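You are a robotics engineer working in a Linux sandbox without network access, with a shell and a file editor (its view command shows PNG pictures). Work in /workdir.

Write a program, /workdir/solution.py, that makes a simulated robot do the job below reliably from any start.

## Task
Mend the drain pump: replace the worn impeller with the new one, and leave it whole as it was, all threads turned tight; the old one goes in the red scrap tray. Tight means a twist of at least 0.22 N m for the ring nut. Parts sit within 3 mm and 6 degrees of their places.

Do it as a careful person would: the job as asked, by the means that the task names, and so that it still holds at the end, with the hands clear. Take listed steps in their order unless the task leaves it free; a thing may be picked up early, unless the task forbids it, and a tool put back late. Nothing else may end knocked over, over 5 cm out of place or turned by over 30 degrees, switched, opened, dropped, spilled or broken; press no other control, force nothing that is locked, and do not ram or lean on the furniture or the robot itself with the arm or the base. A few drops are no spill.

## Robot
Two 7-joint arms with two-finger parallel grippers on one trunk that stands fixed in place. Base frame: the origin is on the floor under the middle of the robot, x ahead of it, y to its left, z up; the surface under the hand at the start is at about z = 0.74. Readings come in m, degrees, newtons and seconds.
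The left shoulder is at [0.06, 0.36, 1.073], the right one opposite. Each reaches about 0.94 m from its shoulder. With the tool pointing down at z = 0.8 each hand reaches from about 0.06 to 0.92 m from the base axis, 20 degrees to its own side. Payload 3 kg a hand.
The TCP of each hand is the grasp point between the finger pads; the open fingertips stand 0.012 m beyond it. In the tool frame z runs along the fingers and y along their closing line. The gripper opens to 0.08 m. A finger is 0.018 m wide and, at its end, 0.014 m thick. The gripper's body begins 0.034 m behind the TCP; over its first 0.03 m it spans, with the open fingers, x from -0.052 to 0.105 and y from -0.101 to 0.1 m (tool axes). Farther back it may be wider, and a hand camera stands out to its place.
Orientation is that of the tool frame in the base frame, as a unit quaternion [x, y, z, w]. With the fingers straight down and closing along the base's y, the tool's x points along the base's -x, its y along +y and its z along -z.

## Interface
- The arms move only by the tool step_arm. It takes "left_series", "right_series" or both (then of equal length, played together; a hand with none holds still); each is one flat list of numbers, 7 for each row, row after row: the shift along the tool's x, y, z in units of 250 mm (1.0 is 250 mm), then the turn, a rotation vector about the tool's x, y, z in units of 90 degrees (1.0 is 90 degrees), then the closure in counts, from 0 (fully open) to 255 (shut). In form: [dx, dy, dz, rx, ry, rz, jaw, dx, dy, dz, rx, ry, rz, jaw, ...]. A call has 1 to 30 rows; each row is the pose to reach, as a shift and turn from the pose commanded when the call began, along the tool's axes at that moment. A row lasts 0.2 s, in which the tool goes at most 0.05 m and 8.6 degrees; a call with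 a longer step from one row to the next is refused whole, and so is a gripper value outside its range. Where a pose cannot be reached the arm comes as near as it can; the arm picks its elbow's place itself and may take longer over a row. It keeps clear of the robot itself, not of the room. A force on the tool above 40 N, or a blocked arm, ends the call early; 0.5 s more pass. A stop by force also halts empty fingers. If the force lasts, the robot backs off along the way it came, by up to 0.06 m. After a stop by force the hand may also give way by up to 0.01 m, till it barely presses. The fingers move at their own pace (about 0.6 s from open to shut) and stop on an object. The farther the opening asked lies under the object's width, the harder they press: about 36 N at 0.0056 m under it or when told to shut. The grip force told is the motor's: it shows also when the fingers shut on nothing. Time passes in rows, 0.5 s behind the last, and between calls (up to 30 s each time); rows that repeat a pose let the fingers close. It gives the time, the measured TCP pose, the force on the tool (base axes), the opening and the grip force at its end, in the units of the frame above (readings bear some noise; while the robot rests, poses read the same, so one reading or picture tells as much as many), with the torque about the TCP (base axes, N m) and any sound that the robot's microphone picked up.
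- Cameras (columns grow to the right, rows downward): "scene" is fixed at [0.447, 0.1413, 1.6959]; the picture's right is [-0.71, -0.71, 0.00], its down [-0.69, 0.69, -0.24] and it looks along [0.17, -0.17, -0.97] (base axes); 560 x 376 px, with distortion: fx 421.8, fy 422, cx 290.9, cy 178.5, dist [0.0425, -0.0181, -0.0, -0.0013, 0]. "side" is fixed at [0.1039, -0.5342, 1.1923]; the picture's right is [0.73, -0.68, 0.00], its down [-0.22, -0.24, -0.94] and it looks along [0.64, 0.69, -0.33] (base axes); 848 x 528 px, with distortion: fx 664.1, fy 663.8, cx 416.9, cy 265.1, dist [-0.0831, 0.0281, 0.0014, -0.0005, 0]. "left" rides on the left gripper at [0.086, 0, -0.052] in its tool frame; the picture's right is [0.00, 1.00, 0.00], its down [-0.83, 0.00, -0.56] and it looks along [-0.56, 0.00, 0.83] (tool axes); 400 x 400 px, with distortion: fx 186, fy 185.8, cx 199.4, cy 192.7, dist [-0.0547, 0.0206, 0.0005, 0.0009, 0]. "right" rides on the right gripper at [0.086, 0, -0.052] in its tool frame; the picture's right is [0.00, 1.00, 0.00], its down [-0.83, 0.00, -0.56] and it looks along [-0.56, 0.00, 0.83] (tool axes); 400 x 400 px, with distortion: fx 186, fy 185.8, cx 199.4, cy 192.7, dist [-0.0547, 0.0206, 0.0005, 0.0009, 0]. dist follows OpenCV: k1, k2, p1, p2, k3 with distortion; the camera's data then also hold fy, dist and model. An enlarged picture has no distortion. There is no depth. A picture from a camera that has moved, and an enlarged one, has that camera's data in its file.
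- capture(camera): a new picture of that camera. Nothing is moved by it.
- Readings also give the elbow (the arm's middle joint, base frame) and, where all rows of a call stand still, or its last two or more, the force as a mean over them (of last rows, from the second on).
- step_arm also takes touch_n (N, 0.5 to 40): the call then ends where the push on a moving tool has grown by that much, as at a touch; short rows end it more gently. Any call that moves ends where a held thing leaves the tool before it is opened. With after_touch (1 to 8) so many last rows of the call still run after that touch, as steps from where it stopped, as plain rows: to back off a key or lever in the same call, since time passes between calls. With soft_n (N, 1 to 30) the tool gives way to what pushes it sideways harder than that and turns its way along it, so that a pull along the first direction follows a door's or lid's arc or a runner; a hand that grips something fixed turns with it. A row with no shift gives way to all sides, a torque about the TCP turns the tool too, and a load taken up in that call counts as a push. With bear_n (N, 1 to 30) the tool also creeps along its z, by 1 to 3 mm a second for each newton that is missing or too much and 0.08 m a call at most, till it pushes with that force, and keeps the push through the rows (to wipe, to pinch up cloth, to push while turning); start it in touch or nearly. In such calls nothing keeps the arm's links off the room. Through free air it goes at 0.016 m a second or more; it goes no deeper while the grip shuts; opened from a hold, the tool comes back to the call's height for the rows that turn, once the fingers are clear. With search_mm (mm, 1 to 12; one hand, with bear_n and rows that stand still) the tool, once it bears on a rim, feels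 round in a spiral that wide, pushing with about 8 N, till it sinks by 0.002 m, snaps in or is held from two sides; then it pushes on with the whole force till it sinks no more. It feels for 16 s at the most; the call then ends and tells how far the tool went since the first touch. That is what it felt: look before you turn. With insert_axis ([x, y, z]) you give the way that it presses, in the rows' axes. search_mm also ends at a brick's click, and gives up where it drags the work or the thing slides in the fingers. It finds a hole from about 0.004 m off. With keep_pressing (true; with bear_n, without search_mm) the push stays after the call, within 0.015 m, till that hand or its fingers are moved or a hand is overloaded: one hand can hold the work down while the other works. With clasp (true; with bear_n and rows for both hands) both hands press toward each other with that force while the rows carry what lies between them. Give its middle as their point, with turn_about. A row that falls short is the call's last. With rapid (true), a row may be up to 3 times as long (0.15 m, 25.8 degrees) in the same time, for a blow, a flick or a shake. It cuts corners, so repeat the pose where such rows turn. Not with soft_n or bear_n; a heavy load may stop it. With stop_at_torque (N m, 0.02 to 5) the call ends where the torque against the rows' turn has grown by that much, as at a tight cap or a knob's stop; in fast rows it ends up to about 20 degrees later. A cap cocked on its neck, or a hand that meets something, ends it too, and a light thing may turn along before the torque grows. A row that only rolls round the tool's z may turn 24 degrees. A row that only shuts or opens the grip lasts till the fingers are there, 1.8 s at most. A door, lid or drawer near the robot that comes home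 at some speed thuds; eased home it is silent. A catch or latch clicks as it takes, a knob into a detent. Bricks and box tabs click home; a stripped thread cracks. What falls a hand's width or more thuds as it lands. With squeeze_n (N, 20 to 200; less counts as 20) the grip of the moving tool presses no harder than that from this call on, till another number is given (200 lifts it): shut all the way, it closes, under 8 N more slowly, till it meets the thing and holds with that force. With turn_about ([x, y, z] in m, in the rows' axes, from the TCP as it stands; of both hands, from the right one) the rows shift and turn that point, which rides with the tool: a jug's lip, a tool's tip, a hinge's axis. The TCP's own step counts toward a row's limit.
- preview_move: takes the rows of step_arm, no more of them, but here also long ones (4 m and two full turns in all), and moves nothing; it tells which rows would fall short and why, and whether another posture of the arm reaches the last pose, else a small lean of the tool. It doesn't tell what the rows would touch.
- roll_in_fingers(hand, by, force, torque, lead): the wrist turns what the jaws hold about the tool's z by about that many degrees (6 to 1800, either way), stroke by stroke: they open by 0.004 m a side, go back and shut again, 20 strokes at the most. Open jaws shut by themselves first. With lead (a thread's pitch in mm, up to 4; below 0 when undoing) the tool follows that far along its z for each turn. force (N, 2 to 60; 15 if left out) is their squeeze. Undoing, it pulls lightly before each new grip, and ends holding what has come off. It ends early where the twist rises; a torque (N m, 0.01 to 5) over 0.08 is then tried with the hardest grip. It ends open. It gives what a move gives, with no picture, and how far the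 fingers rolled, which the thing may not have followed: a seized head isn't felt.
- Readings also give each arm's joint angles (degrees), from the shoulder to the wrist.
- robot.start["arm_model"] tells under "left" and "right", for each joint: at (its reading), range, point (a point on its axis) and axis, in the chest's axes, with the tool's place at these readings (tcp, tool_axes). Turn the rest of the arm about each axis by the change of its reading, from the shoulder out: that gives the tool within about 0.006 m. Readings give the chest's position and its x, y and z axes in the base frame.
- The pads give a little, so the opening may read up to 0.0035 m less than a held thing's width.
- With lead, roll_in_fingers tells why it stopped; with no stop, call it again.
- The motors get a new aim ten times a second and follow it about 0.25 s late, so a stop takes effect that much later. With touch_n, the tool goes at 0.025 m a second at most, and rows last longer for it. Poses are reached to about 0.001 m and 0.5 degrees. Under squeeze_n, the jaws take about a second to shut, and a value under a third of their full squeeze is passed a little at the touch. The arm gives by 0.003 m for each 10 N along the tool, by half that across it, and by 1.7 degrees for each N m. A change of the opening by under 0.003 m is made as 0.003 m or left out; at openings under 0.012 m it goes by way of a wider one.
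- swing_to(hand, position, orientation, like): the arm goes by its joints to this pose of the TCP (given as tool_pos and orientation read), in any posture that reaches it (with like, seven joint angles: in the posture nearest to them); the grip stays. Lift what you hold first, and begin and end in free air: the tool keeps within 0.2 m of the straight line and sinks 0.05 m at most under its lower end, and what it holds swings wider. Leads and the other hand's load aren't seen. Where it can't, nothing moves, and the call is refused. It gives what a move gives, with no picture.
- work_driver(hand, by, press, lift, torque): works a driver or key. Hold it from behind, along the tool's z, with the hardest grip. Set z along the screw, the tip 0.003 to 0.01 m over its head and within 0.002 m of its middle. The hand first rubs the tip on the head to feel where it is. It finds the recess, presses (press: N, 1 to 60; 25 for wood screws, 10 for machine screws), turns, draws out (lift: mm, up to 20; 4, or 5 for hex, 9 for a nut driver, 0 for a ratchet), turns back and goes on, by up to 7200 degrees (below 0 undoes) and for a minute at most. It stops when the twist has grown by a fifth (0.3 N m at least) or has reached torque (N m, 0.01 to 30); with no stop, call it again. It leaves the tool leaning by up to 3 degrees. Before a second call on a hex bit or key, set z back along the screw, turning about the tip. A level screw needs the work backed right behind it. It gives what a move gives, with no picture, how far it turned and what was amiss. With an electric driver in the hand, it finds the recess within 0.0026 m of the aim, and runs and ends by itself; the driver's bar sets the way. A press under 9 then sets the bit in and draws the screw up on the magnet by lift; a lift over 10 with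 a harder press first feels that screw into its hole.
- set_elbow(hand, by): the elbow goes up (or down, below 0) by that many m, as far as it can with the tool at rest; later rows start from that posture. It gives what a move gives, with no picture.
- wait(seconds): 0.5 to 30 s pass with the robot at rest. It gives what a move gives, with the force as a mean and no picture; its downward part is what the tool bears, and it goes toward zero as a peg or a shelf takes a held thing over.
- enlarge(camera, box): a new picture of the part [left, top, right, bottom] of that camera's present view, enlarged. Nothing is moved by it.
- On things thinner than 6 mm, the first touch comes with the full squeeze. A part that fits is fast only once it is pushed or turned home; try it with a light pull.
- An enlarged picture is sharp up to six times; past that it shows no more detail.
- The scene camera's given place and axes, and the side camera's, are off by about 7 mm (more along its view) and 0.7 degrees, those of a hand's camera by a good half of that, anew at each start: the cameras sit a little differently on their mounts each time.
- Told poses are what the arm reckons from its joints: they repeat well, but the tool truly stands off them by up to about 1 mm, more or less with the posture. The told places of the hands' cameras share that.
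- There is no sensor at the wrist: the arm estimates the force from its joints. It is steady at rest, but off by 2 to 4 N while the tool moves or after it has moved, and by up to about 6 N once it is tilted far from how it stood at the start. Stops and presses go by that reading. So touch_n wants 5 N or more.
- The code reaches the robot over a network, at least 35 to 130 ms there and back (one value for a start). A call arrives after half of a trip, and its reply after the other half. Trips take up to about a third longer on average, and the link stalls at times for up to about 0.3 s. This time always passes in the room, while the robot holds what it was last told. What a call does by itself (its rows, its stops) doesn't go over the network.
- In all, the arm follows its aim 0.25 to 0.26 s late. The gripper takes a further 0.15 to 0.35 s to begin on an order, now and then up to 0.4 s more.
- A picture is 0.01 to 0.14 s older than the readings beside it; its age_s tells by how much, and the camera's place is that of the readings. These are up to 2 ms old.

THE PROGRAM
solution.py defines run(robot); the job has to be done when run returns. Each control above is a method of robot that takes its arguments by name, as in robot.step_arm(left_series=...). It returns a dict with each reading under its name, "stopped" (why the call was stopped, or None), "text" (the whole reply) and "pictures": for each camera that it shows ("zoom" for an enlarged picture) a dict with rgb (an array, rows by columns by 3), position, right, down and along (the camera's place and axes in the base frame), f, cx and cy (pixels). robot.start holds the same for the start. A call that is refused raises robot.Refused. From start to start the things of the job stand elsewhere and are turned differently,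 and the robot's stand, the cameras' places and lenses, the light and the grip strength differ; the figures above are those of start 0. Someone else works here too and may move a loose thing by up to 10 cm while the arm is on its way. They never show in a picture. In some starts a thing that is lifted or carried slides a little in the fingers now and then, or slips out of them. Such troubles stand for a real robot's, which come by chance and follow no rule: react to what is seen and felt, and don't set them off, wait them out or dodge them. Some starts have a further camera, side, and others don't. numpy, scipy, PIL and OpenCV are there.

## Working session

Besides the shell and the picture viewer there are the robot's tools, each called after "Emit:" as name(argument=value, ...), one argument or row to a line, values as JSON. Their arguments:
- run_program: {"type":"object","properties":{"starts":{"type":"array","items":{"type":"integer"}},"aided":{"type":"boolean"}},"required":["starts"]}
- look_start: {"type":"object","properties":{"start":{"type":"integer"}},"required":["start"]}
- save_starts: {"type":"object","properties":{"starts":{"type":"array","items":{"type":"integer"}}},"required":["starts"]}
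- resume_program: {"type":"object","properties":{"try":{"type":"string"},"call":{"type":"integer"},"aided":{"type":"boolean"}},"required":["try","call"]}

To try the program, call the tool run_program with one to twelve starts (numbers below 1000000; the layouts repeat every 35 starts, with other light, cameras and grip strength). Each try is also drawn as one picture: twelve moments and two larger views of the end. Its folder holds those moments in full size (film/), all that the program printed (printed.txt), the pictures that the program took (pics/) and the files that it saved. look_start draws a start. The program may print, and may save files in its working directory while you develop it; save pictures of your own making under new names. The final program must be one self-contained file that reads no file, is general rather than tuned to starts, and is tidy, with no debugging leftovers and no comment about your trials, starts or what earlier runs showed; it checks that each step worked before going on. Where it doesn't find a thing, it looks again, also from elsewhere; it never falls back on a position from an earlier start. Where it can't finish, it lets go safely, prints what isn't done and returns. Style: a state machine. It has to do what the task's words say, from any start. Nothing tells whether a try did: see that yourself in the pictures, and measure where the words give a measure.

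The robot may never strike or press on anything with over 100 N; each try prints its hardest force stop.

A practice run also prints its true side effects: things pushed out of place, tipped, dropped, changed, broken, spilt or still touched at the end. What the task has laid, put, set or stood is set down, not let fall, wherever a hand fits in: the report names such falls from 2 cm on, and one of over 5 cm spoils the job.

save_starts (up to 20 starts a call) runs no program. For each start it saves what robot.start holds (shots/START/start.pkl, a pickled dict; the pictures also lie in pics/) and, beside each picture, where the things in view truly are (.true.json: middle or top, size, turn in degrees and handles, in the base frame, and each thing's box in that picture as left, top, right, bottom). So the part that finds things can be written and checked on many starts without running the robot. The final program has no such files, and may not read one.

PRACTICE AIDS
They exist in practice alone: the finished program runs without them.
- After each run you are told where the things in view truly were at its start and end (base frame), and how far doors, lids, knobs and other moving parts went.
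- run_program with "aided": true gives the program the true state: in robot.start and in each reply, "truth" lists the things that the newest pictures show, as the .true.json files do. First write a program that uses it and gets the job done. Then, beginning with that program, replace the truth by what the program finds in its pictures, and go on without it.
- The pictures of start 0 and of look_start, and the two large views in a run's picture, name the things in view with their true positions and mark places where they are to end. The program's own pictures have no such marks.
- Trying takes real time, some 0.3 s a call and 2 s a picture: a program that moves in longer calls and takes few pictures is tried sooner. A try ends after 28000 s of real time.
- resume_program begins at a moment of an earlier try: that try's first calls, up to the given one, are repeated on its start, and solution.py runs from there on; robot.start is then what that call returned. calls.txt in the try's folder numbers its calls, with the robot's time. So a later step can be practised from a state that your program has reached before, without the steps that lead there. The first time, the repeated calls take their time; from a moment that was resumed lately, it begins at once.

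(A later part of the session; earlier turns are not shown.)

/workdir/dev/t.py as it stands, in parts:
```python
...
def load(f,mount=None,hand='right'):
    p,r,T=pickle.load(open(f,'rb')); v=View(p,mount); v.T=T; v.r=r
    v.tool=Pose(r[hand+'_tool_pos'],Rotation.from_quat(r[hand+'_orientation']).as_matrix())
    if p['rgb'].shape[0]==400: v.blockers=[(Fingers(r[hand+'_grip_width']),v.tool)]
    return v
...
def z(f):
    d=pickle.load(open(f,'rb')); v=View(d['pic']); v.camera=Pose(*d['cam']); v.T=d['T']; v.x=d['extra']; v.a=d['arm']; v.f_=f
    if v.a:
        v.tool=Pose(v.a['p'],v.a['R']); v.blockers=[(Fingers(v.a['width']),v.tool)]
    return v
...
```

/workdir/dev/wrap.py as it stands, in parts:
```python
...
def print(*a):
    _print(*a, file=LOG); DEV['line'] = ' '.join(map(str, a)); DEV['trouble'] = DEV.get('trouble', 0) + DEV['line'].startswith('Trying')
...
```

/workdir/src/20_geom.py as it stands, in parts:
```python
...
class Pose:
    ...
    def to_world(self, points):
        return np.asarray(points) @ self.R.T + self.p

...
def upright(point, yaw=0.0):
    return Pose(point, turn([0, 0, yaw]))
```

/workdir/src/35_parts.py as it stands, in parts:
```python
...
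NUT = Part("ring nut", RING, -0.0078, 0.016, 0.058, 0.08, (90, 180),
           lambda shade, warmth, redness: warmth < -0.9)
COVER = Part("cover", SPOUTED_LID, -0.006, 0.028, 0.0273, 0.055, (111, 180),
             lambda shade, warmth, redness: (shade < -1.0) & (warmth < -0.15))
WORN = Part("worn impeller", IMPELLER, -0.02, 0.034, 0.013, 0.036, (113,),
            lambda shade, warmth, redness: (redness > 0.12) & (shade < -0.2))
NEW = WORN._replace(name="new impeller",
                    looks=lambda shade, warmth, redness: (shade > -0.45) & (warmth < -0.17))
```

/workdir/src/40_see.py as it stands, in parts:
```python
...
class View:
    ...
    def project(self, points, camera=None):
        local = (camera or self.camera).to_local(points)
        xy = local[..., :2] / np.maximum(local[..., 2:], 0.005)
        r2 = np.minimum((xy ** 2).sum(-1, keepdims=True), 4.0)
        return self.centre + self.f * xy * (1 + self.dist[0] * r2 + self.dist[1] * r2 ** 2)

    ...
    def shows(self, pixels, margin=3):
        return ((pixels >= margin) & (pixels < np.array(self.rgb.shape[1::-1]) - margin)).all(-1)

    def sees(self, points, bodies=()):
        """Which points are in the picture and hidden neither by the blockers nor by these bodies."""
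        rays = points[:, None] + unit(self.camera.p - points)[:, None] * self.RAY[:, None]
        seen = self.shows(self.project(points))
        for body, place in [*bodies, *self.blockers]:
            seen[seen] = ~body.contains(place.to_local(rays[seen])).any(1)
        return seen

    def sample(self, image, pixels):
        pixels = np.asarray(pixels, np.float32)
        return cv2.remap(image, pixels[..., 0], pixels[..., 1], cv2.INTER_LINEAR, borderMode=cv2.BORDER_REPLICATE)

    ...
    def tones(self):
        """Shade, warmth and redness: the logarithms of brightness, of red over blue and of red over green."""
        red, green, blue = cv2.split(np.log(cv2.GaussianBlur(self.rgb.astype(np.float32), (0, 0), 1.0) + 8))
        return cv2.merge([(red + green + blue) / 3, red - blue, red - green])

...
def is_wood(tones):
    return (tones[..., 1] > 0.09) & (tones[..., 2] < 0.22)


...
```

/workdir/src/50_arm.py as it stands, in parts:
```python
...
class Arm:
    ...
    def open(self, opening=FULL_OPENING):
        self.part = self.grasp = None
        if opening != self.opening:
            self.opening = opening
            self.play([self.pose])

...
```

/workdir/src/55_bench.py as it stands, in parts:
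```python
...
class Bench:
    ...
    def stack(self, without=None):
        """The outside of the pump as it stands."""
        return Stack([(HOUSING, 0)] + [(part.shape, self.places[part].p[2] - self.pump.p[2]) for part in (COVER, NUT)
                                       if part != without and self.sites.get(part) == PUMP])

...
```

```bash
cd /workdir && cat dev/t.py dev/r1.py dev/mont.py; nproc; ls runs | tail -30
```

```text
import glob,pickle,sys,time
exec(''.join(open(f).read() for f in sorted(glob.glob('/workdir/src/[1-4]*.py'))))
np.set_printoptions(precision=4,suppress=True,linewidth=170)
def load(f,mount=None,hand='right'):
    p,r,T=pickle.load(open(f,'rb')); v=View(p,mount); v.T=T; v.r=r
    v.tool=Pose(r[hand+'_tool_pos'],Rotation.from_quat(r[hand+'_orientation']).as_matrix())
    if p['rgb'].shape[0]==400: v.blockers=[(Fingers(r[hand+'_grip_width']),v.tool)]
    return v
def draw(v,bodies,k=2,gamma=0.6):
    im=cv2.resize((255*(v.rgb/255.)**gamma).astype(np.uint8),None,fx=k,fy=k,interpolation=cv2.INTER_CUBIC)
    for s,p in bodies:
        for u in visible_edges(v,s,p).pixels: cv2.circle(im,tuple(np.round(((u+.5)*k-.5)*16).astype(int)),14,(255,40,0),-1,cv2.LINE_AA,4)
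    return im
def sheet(ims,cols,f='/workdir/v/a.png',w=None):
    if w: ims=[cv2.resize(i,(w,int(i.shape[0]*w/i.shape[1])),interpolation=cv2.INTER_AREA) for i in ims]
    h=max(i.shape[0] for i in ims); w=max(i.shape[1] for i in ims)
    W=np.zeros((h*((len(ims)+cols-1)//cols),w*cols,3),np.uint8)
    for k,i in enumerate(ims): W[h*(k//cols):h*(k//cols)+i.shape[0],w*(k%cols):w*(k%cols)+i.shape[1]]=i
    cv2.imwrite(f,W[...,::-1])
def tomo(items,rs,zs):
    "items: (view,pose); edge score of circles about the axis"
    H=np.zeros((len(zs),len(rs)))
    for v,pose in items:
        a=np.linspace(0,2*np.pi,90,endpoint=False)
        c=np.stack([np.cos(a),np.sin(a),0*a],1); t=np.stack([-np.sin(a),np.cos(a),0*a],1)
        for i,z in enumerate(zs):
            P=pose.to_world(rs[:,None,None]*MM*c+z*MM*UP); px=v.project(P); d=unit(v.project(P+1e-4*t@pose.R.T)-px); n=d[...,::-1]*[1,-1]
            g=[[v.sample(q,px+k*n) for q in v.gradient] for k in (-1,0,1)]
            s=[v.strength(*q,n) for q in g]
            H[i]+=(s[1][0]*(s[1][1]>=s[0][1])*(s[1][1]>=s[2][1])*v.shows(px)).mean(1)
    return H/len(items)
def peaks(H,rs,zs,n=14):
    Hs=ndimage.gaussian_filter(H,1); m=(Hs==ndimage.maximum_filter(Hs,7))
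    L=sorted([(Hs[i,j],rs[j],zs[i]) for i,j in zip(*np.nonzero(m))],reverse=True)[:n]
    print('  '.join('(%.1f,%.1f):%.2f'%(r,z,h) for h,r,z in L))
def heat(H,k=4): 
    return cv2.applyColorMap(cv2.resize((255*H/H.max()).astype(np.uint8)[::-1],None,fx=k,fy=k),cv2.COLORMAP_INFERNO)[...,::-1]
def calib(vs,P,shape):
    est=[]
    for v in vs:
        g=search(v,shape,[Pose(P)],0.012,1)[0]; f=refine([v],shape,g,[.003,.003,.003,0,0,0]); est.append(f.pose.p)
    # linear start: P_i = P - Rcam_i t
    A=np.concatenate([np.hstack([np.eye(3),-v.told.R]) for v in vs]+[np.hstack([np.zeros((3,3)),np.eye(3)*.1])]); b=np.concatenate(est+[np.zeros(3)])
    s=np.linalg.lstsq(A,b,rcond=None)[0]
    return refine(vs,shape,Pose(s[:3]),[.003,.003,.003,0,0,0],mount=Pose(s[3:]),mount_freedom=[.003]*3+[.5]*3)
def z(f):
    d=pickle.load(open(f,'rb')); v=View(d['pic']); v.camera=Pose(*d['cam']); v.T=d['T']; v.x=d['extra']; v.a=d['arm']; v.f_=f
    if v.a:
        v.tool=Pose(v.a['p'],v.a['R']); v.blockers=[(Fingers(v.a['width']),v.tool)]
    return v
def wire(im,v,P,lo,hi,k,col=(255,255,0)):
    c=np.array(list(itertools.product(*np.array([lo,hi]).T)))*MM+P; px=(v.project(c)+.5)*k-.5
    for bit in(1,2,4):
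        for i in range(8):
            if not i&bit: cv2.line(im,tuple(px[i].round().astype(int)),tuple(px[i|bit].round().astype(int)),col,1,cv2.LINE_AA)
import glob,pickle,sys,time,json
exec(''.join(open(f).read() for f in sorted(glob.glob('/workdir/src/*.py'))))
class R: start=pickle.load(open('/workdir/shots/0/start.pkl','rb'))
def setup(P):
    arms=[Arm(R,'right'),Arm(R,'left')]
    for a in arms: a.pose=a.home
    b=Bench(Pose(at_height(P,.754)),Pose(at_height(P,.82)),Pose(at_height(np.add(P[:2],[.02,.215]),.784)))
    for p in (NUT,COVER,WORN): b.forget(p)
    return b,Planner(b,arms,min(arms,key=lambda arm: round(flat_distance(arm.shoulder,b.pump.p)/0.04)))
if __name__=='__main__':
  for s in range(35):
    T={t['name']:t for f in glob.glob(f'/workdir/shots/{s}/pics/*.true.json') for t in json.load(open(f))['things']}
    b,pl=setup(T['ring nut']['centre']); t=time.time()
    b.record(NEW,upright(at_height(T['new impeller']['centre'],.754),T['new impeller']['yaw']),BOARD)
    m=pl.plan(NEW,PUMP); k='direct'
    if not m: m=pl.plan(NEW,BOARD); k='relay'
    if not m or k=='relay' or m.tool.tilt<179: print(s,pl.main.side,k,m and '%s tilt %.0f twist %.0f clear %.1f stretch %.3f'%(m.arm.side,180-m.tool.tilt,m.arm.twist(m.tool),1e3*b.clearance(m.tool.to_world(hand_points(.036)),NEW),m.arm.stretch(m.tool)),'%.1fs'%(time.time()-t))
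import sys
from PIL import Image
out,cols,w=sys.argv[1],int(sys.argv[2]),int(sys.argv[3]); fs=sys.argv[4:]
ims=[Image.open(f).convert('RGB') for f in fs]
ims=[i.resize((w,int(i.height*w/i.width)),Image.LANCZOS) for i in ims]
h=max(i.height for i in ims)
W=Image.new('RGB',(w*cols,h*((len(ims)+cols-1)//cols)))
for k,i in enumerate(ims): W.paste(i,(w*(k%cols),h*(k//cols)))
W.save(out)
2
006_start0
007_start0
008_start0
009_start0
010_start0
011_start1
011_start13
011_start16
011_start19
011_start24
011_start26
011_start29
011_start3
011_start6
011_start8
012_start0
013_start0
013_start1
013_start26
013_start6
014_start1
014_start13
014_start16
014_start19
014_start22
014_start27
014_start29
014_start3
014_start33
014_start9
```

```bash
cd /workdir && cut -c1-260 runs/014_start27/log.txt | tail -n +51
```

```text
192 336.6 pump 20 [704.1  48.3 820.7] cover rise -1.2 err [ 0.3 -0.5 -0.5] yaw -5/-140 tilt 0.5/0 m 0.61 0.62 0.62 0.32 0.19 0.19 0.20 0.14 0.14
192 336.6 == fit_cover -> fit_nut
196 342.5 loose 21 ring nut err [-1.  -0.8 -0.2] yaw 0/151 tilt 0.0/0 m 0.60 0.41 0.23
199 349.2 feel left 1.3 F [-0.2, -0.5, -0.1]
202 353.2 grip left ring nut w 58.0 F 38 [632.4 -70.5 770. ] twist 33 tilt 0
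206 357.5 held 22 ring nut change [ 0.3 -0.1  0. ] [ 0.1  0.1 -0.1] err [-0.7 -1.3 -0.4] yaw 10/161 tilt 0.2/0 m 0.62 0.61 0.59 0.62
207 357.5 pump 23 [704.4  48.3 820.7]  m 0.50
211 367.7 feel left 0.6 F [-0.7, -2.4, -1.1]
216 372.8 pump 24 [705.5  48.3 820.7] ring nut rise 6.0 err [ 0.4 -0.7 -0.7] yaw 10/161 tilt 0.2/0 m 0.52 0.30 0.59 0.59 0.59 0.59 0.58 0.27 0.20
216 372.8 == fit_nut -> tighten
219 375.6 pump 25 [705.8  48.  820.7] ring nut rise 6.3 err [ 0.7 -1.  -0.4] yaw 10/161 tilt 0.4/0 m 0.59 0.61 0.61 0.62 0.62 0.62 0.62 0.62 0.29
222 382.5 feel left 0.6 F [0.1, -1.0, 0.4]
245 443.6 pump 26 [706.6  47.8 820.7] ring nut rise 1.0 err [ 0.4 -1.2 -0.7] yaw -0/-159 tilt 0.8/0 m 0.62 0.52 0.53 0.53 0.53 0.30 0.18 0.18 0.17
248 450.4 feel left 0.7 F [-0.8, -2.6, 0.3]
252 455.1    stop {'stop_at_torque': 0.3} stopped in row 3 (left hand): the torque grew by the amount asked; the commanded pose is now the measured one []
257 461.0 twist felt -0.04
270 491.6 pump 27 [706.4  48.  820.7] ring nut rise -1.5 err [ 0.2 -1.  -1.1] yaw -0/-163 tilt 0.5/0 m 0.63 0.57 0.57 0.56 0.29 0.17 0.17 0.18 0.18
273 498.4 feel left 0.7 F [0.8, 0.3, -0.1]
281 513.0 pump 28 [706.5  48.2 820.7] ring nut rise -0.3 err [ 0.2 -0.8 -0.9] yaw -0/8 tilt 0.6/0 m 0.64 0.55 0.55 0.55 0.55 0.27 0.20 0.19 0.19
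284 519.9 feel left 0.9 F [-1.1, -2.6, -1.0]
292 535.2 pump 29 [706.3  47.8 820.7] ring nut rise -1.5 err [ 0.1 -1.2 -1.1] yaw -0/-163 tilt 0.4/0 m 0.66 0.59 0.59 0.59 0.30 0.15 0.17 0.18 0.18
295 542.2 feel left 0.4 F [0.8, -1.0, -1.5]
303 556.5 pump 30 [706.7  47.7 820.7] ring nut rise -0.3 err [ 0.4 -1.3 -0.9] yaw -0/8 tilt 0.7/0 m 0.65 0.54 0.54 0.54 0.54 0.28 0.19 0.20 0.20
306 563.3 feel left 0.6 F [-2.3, -2.1, -1.2]
Trying to turn the ring nut tight: the ring nut does not come tight.
312 577.5    stop {} stopped in row 8 (left hand): the force on the tool passed its limit at 40 N (the readings are from after the  []
Setting the part aside: the left arm stopped in row 8 (left hand): the force on the tool passed its limit at 40 N (the readings are from after the stop); the commanded pose is now the measured one.
Traceback (most recent call last):
  File "solution.py", line 1348, in run
    Job(Spy(robot)).run()
    ~~~~~~~~~~~~~~~~~~~^^
  File "solution.py", line 932, in run
    state = getattr(self, state)()
  File "solution.py", line 1314, in g
    r = f(*a, **k); after(r, *a, **k); return r
  File "solution.py", line 989, in tighten
    rise = self.nut_rise()
  File "solution.py", line 1224, in nut_rise
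    self.travel(self.nut_grip(0).raised(HOVER))
                ~~~~~~~~~~~~~^^^
  File "solution.py", line 1217, in nut_grip
    point = self.bench.pump.raised(self.bench.places[NUT].p[2] - self.bench.pump.p[2] + NUT.hold).p
                                   ~~~~~~~~~~~~~~~~~^^^^^
KeyError: Part(name='ring nut', shape=<<run_path>.Shape object at 0x7f6772688b90>, seat=-0.0078, hold=0.016, width=0.058, opening=0.08, lying=(90, 180), looks=<function <lambda> at 0x7f677269b2e0>)
```

View /workdir/runs/014_start27/film.png

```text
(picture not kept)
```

```bash
cd /workdir && grep -n -A6 "Trying" runs/014_start9/log.txt | cut -c1-220 | head -20; grep -B3 "Trying" runs/014_start9/log.txt | cut -c1-220 | head; echo; ls runs/013_start0; (cat runs/013_start0/log.txt 2>/dev/null || cat runs/013_start0/printed.txt) | grep -n -B6 -A14 "left the fingers" | cut -c1-220 | head -40
```

```text
47:Trying to put the cover back: the cover has left the fingers.
48-192 332.7 tray [ 0.  -3.2] 0
49-200 332.7 find 19 cover err [ 1.  -0.7  0.3] yaw 0/-117 tilt 0.0/0 m 0.16 0.15 0.17 0.07 0.07 0.07 0.65 0.36 0.15
50-203 343.0 loose 20 cover err [ 0.3 -0.6  0.3] yaw 0/-117 tilt 0.0/0 m 0.61 0.31 0.29
51-206 348.3 feel left 1.1 F [-0.7, 0.0, 0.2]
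52-209 351.5 grip left cover w 27.7 F 27 [617.7 -44.4 782.2] twist -36 tilt 0
53-213 355.3 held 21 cover change [ 0.2  0.4 -0.2] [-0.1  0.  -0. ] err [-0.  -0.   0.1] yaw 10/-107 tilt 0.2/0 m 0.57 0.57 0.56 0.57
182 319.6 feel left 0.6 F [-0.8, 0.5, -0.3]
185 322.6 grip left cover w 27.4 F 27 [617.7 -50.5 781.4] twist 25 tilt 0
187 325.3    stop {} stopped in row 5 (left hand): the held thing left the tool; the commanded pose is now the measured one []
Trying to put the cover back: the cover has left the fingers.

calls.txt
film
film.png
pics
printed.txt
solution.py
z001_find_new.pkl
z002_pump_rin.pkl
z003_pump_rin.pkl
z004_held_rin.pkl
z005_loose_rin.pkl
z006_pump_cov.pkl
z007_find_cov.pkl
z008_pump_wor.pkl
z009_held_wor.pkl
z010_loose_wor.pkl
z011_loose_new.pkl
z012_find_new.pkl
z013_loose_new.pkl
z014_held_new.pkl
z015_pump_.pkl
z016_pump_new.pkl
z017_find_new.pkl
z018_find_new.pkl
z019_find_new.pkl
z020_find_new.pkl
12- 88 175.5 loose 5 ring nut err [ 0.  -0.1  0.4] yaw -0/168 tilt 0.0/0 m 0.64 0.42 0.17
13- 88 175.5 == undo_nut -> lift_cover
14- 92 180.0 pump 6 [655.5  -0.2 819.7] cover rise 0.1 err [-0.5  0.4 -0.1] yaw 0/-91 tilt 0.0/0 m 0.60 0.68 0.68 0.68 0.36 0.25 0.17 0.11 0.11
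15- 95 185.1 feel left 0.6 F [-1.1, -0.6, -0.3]
16- 98 188.2 grip right cover w 27.3 F 36 [655.6   0.4 842.2] twist 79 tilt 0
17-100 191.5    stop {} stopped in row 7 (right hand): the held thing left the tool; the commanded pose is now the measured one ['heard: thud']
18:Trying to take off the cover: the cover has left the fingers.
19-113 200.0 find 7 cover err [263.8  19.5 -14.3] yaw -70/-80 tilt 111.0/0 m 0.32 0.24 0.18 0.16 0.13 0.15 0.09 0.12 0.13
20-113 200.0 == lift_cover -> scrap_worn
21-117 211.1 pump 8 [655.4  -0.6 819.7] worn impeller rise 1.4 err [-0.1 -0.4  1.1] yaw -0/-90 tilt 0.4/0 m 0.55 0.49 0.49 0.49 0.50 0.21 0.18 0.18 0.17
22-120 216.2 feel left 0.5 F [-0.6, 1.7, -1.9]
23-123 219.1 grip right worn impeller w 12.7 F 36 [655.2  -0.7 834.7] twist 9 tilt 0
24-127 223.0 held 9 worn impeller change [-0.6 -0.4  0.4] [-0.5 -0.2 -3.5] err [-0.3 -0.5  0.3] yaw 2/-86 tilt 15.2/15 m 0.51 0.52 0.52 0.44
25-131 231.3 feel left 2.1 F [-1.1, -1.0, 2.9]
26-135 234.2 loose 10 worn impeller err [ 0.6  0.5 -0.1] yaw 89/-90 tilt 0.0/0 m 0.54 0.53 0.54
27-135 234.2 == scrap_worn -> fit_new
28-138 238.7 loose 11 new impeller None m 0.10 0.10 0.11
29-144 243.9 find 12 new impeller err [ 1.6 -0.4 -0.4] yaw 30/30 tilt 0.0/0 m 0.56 0.56 0.57
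30-147 249.1 loose 13 new impeller err [ 0.4 -0.3  0.2] yaw 29/30 tilt 0.0/0 m 0.54 0.54 0.54
31-150 254.1 feel left 0.7 F [-1.1, 0.7, -2.1]
32-153 257.0 grip right new impeller w 12.7 F 36 [ 584.1 -185.5  788.6] twist 12 tilt 0
```

```bash
cd /workdir && cat > /tmp/a.py <<'E'
exec(open('/workdir/dev/t.py').read())
d=pickle.load(open('runs/013_start0/z007_find_cov.pkl','rb'))
for k,t in d['T'].items(): print(k,t['centre'],t.get('tilt'))
E
python3 /tmp/a.py; sed -n 96,116p runs/013_start0/calls.txt | cut -c1-150; ls runs/013_start0/pics | head -60 | tr '\n' ' '
```

```text
new impeller [0.61, -0.109, 0.77] 0
pump cover [0.562, 0.122, 0.774] 0
ring nut [0.701, -0.141, 0.762] 0
worn impeller [0.655, 0.0, 0.816] 0
96 185.9 s step_arm
97 186.6 s step_arm
98 188.2 s step_arm
99 189.4 s step_arm
100 191.5 s step_arm
101 192.9 s step_arm
102 194.7 s step_arm
103 199.2 s step_arm
104 200.0 s step_arm
105 200.0 s capture
106 200.2 s enlarge
107 200.3 s enlarge
108 200.5 s enlarge
109 201.0 s enlarge
110 201.6 s enlarge
111 202.2 s enlarge
112 202.7 s enlarge
113 203.3 s enlarge
114 205.2 s step_arm
115 209.6 s step_arm
116 211.1 s step_arm
000_left.json 000_left.png 000_right.json 000_right.png 000_scene.json 000_scene.png 000_side.json 000_side.png 006_scene.json 006_scene.png 007_zoom.json 007_zoom.png 011_zoom.json 011_zoom.png 014_zoom.json 014_zoom.png 018_zoom.json 018_zoom.png 021_zoom.json 021_zoom.png 025_zoom.json 025_zoom.png 029_scene.json 029_scene.png 030_zoom.json 030_zoom.png 031_zoom.json 031_zoom.png 032_zoom.json 032_zoom.png 036_zoom.json 036_zoom.png 069_zoom.json 069_zoom.png 103_zoom.json 103_zoom.png 111_zoom.json 111_zoom.png 115_zoom.json 115_zoom.png 130_scene.json 130_scene.png 131_zoom.json 131_zoom.png 132_zoom.json 132_zoom.png 133_zoom.json 133_zoom.png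 134_zoom.json 134_zoom.png 135_zoom.json 135_zoom.png 136_zoom.json 136_zoom.png 137_zoom.json 137_zoom.png 138_zoom.json 138_zoom.png 143_zoom.json 143_zoom.png Traceback (most recent call last):
  File "/tmp/a.py", line 3, in <module>
    for k,t in d['T'].items(): print(k,t['centre'],t.get('tilt'))
                                       ~^^^^^^^^^^
KeyError: 'centre'
```

```bash
cd /workdir && P=runs/013_start0/pics; python3 dev/mont.py v/a.png 3 420 $P/130_scene.png $P/13[1-8]_zoom.png
```

```text
(no output)
```

View /workdir/v/a.png

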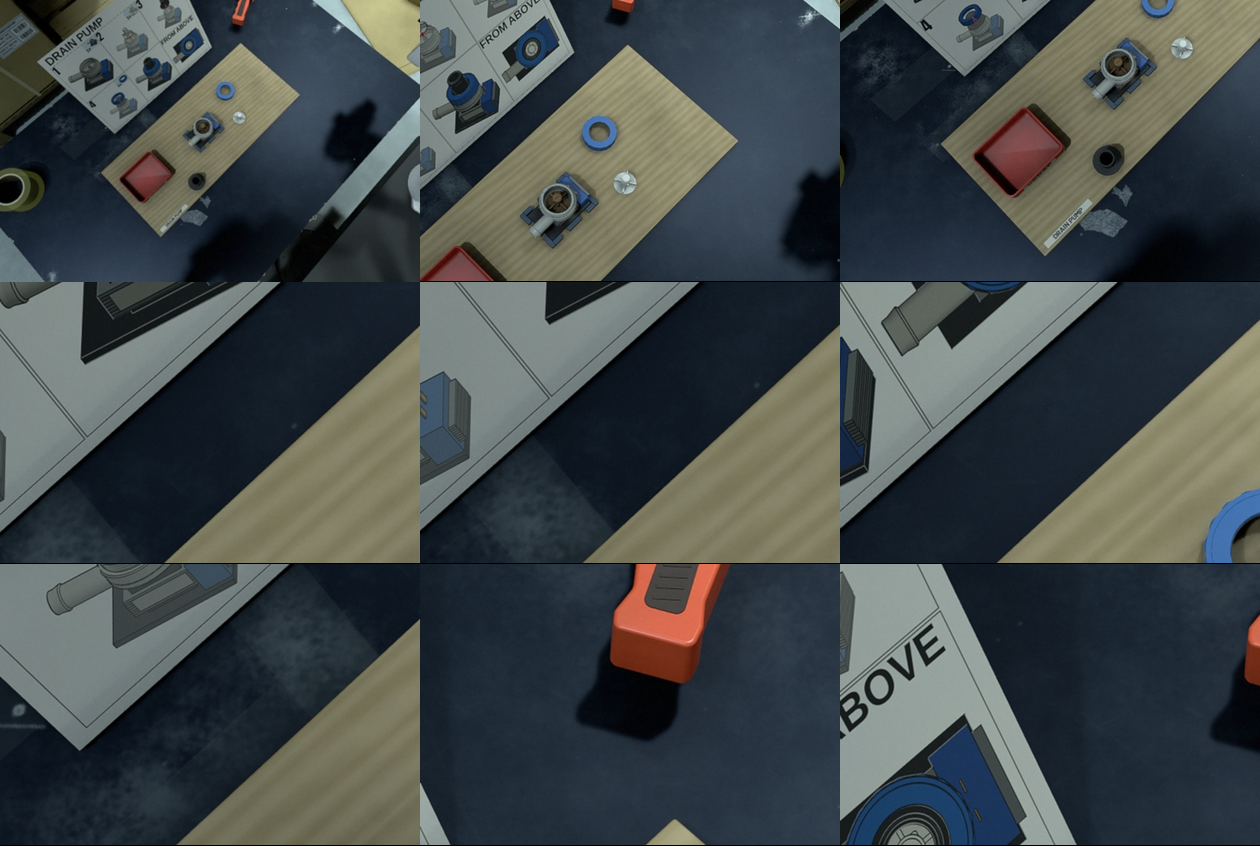

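```bash
cd /workdir && cat > /tmp/a.py <<'E'
exec(open('/workdir/dev/t.py').read())
PARTS={'rin':(NUT,'ring nut'),'cov':(COVER,'pump cover'),'wor':(WORN,'worn impeller'),'new':(NEW,'new impeller')}
def inner(shape):
    rows,cols=np.nonzero(shape.filled); k=np.random.RandomState(0).choice(len(rows),300,p=(cols+1)/(cols+1).sum())
    a=np.arange(300)*2.4
    return np.stack([cols[k]*shape.CELL*np.cos(a),cols[k]*shape.CELL*np.sin(a),(rows[k]-2)*shape.CELL+shape.bottom],1)
for key,(part,name) in PARTS.items():
    for kind in ('loose','pump','find'):
        out=[]
        for f in sorted(glob.glob(f'runs/014*/z*_{kind}_{key}.pkl')):
            v=z(f); t=v.T.get(name)
            if not t: continue
            pose=upright(np.array(t['centre'])-part.shape.middle,t['yaw'])
            if not v.shows(v.project(pose.p)): continue
            P=pose.to_world(inner(part.shape)); P=P[v.sees(P)]
            if len(P)<30: continue
            tn=v.sample(v.tones,v.project(P)[None])[0]
            w=is_wood(v.tones)
            if w.mean()<.03: continue
            wood=np.median(v.tones[w],0)
            out.append([*np.median(tn-wood,0),*np.median(tn,0),part.looks(*(tn-wood).T).mean()])
        if out: out=np.array(out); print(name,kind,len(out),'\n  min',out.min(0).round(2),'\n  med',np.median(out,0).round(2),'\n  max',out.max(0).round(2))
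E
python3 /tmp/a.py
```

```text
ring nut loose 19 
  min [-1.38 -1.66 -0.91  3.2  -1.4  -0.9   0.19] 
  med [-0.2  -1.47 -0.76  4.39 -1.14 -0.72  0.93] 
  max [ 0.08 -0.83 -0.33  5.   -0.54 -0.28  0.99]
ring nut pump 69 
  min [-1.87 -1.61 -0.86  2.82 -1.32 -0.83  0.53] 
  med [-1.26 -1.32 -0.57  3.51 -1.02 -0.55  0.62] 
  max [-0.11 -1.02 -0.38  4.47 -0.63 -0.32  0.74]
pump cover loose 20 
  min [-2.46 -0.44 -0.15  2.27 -0.14 -0.13  0.34] 
  med [-1.89 -0.33 -0.09  2.82 -0.01 -0.04  0.59] 
  max [-1.07 -0.18 -0.02  3.6   0.06  0.01  0.88]
pump cover pump 19 
  min [-2.29 -0.51 -0.17  2.4  -0.24 -0.16  0.23] 
  med [-1.99 -0.3  -0.08  2.84  0.   -0.03  0.5 ] 
  max [-0.74 -0.18 -0.04  3.74  0.08  0.01  0.7 ]
pump cover find 2 
  min [-1.32 -0.42 -0.15  3.44 -0.21 -0.15  0.32] 
  med [-1.1  -0.39 -0.14  3.77 -0.1  -0.1   0.42] 
  max [-0.89 -0.36 -0.12  4.09  0.   -0.06  0.52]
worn impeller loose 14 
  min [-2.15  0.16  0.1   2.48  0.42  0.19  0.46] 
  med [-1.29  0.28  0.19  3.19  0.67  0.26  0.66] 
  max [-0.41  0.73  0.73  4.14  1.06  0.82  0.91]
worn impeller pump 10 
  min [-2.02  0.2   0.14  2.63  0.52  0.15  0.6 ] 
  med [-1.74  0.33  0.18  3.13  0.6   0.2   0.7 ] 
  max [-1.53  0.41  0.23  3.24  0.79  0.31  0.74]
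new impeller loose 19 
  min [-0.78 -0.33 -0.11  4.1  -0.07 -0.1   0.04] 
  med [-0.21 -0.24 -0.1   4.37  0.1  -0.04  0.65] 
  max [ 0.27 -0.08 -0.04  5.08  0.33  0.07  0.98]
new impeller pump 9 
  min [-1.19 -0.39 -0.13  3.43 -0.11 -0.13  0.01] 
  med [-0.69 -0.3  -0.12  4.26 -0.02 -0.09  0.33] 
  max [ 0.63 -0.19 -0.1   5.06  0.21  0.    1.  ]
new impeller find 15 
  min [ 0.17 -0.34 -0.12  4.92 -0.12 -0.12  0.8 ] 
  med [ 0.24 -0.33 -0.12  5.02  0.04 -0.05  0.94] 
  max [ 0.39 -0.31 -0.11  5.37  0.06 -0.03  0.99]
```

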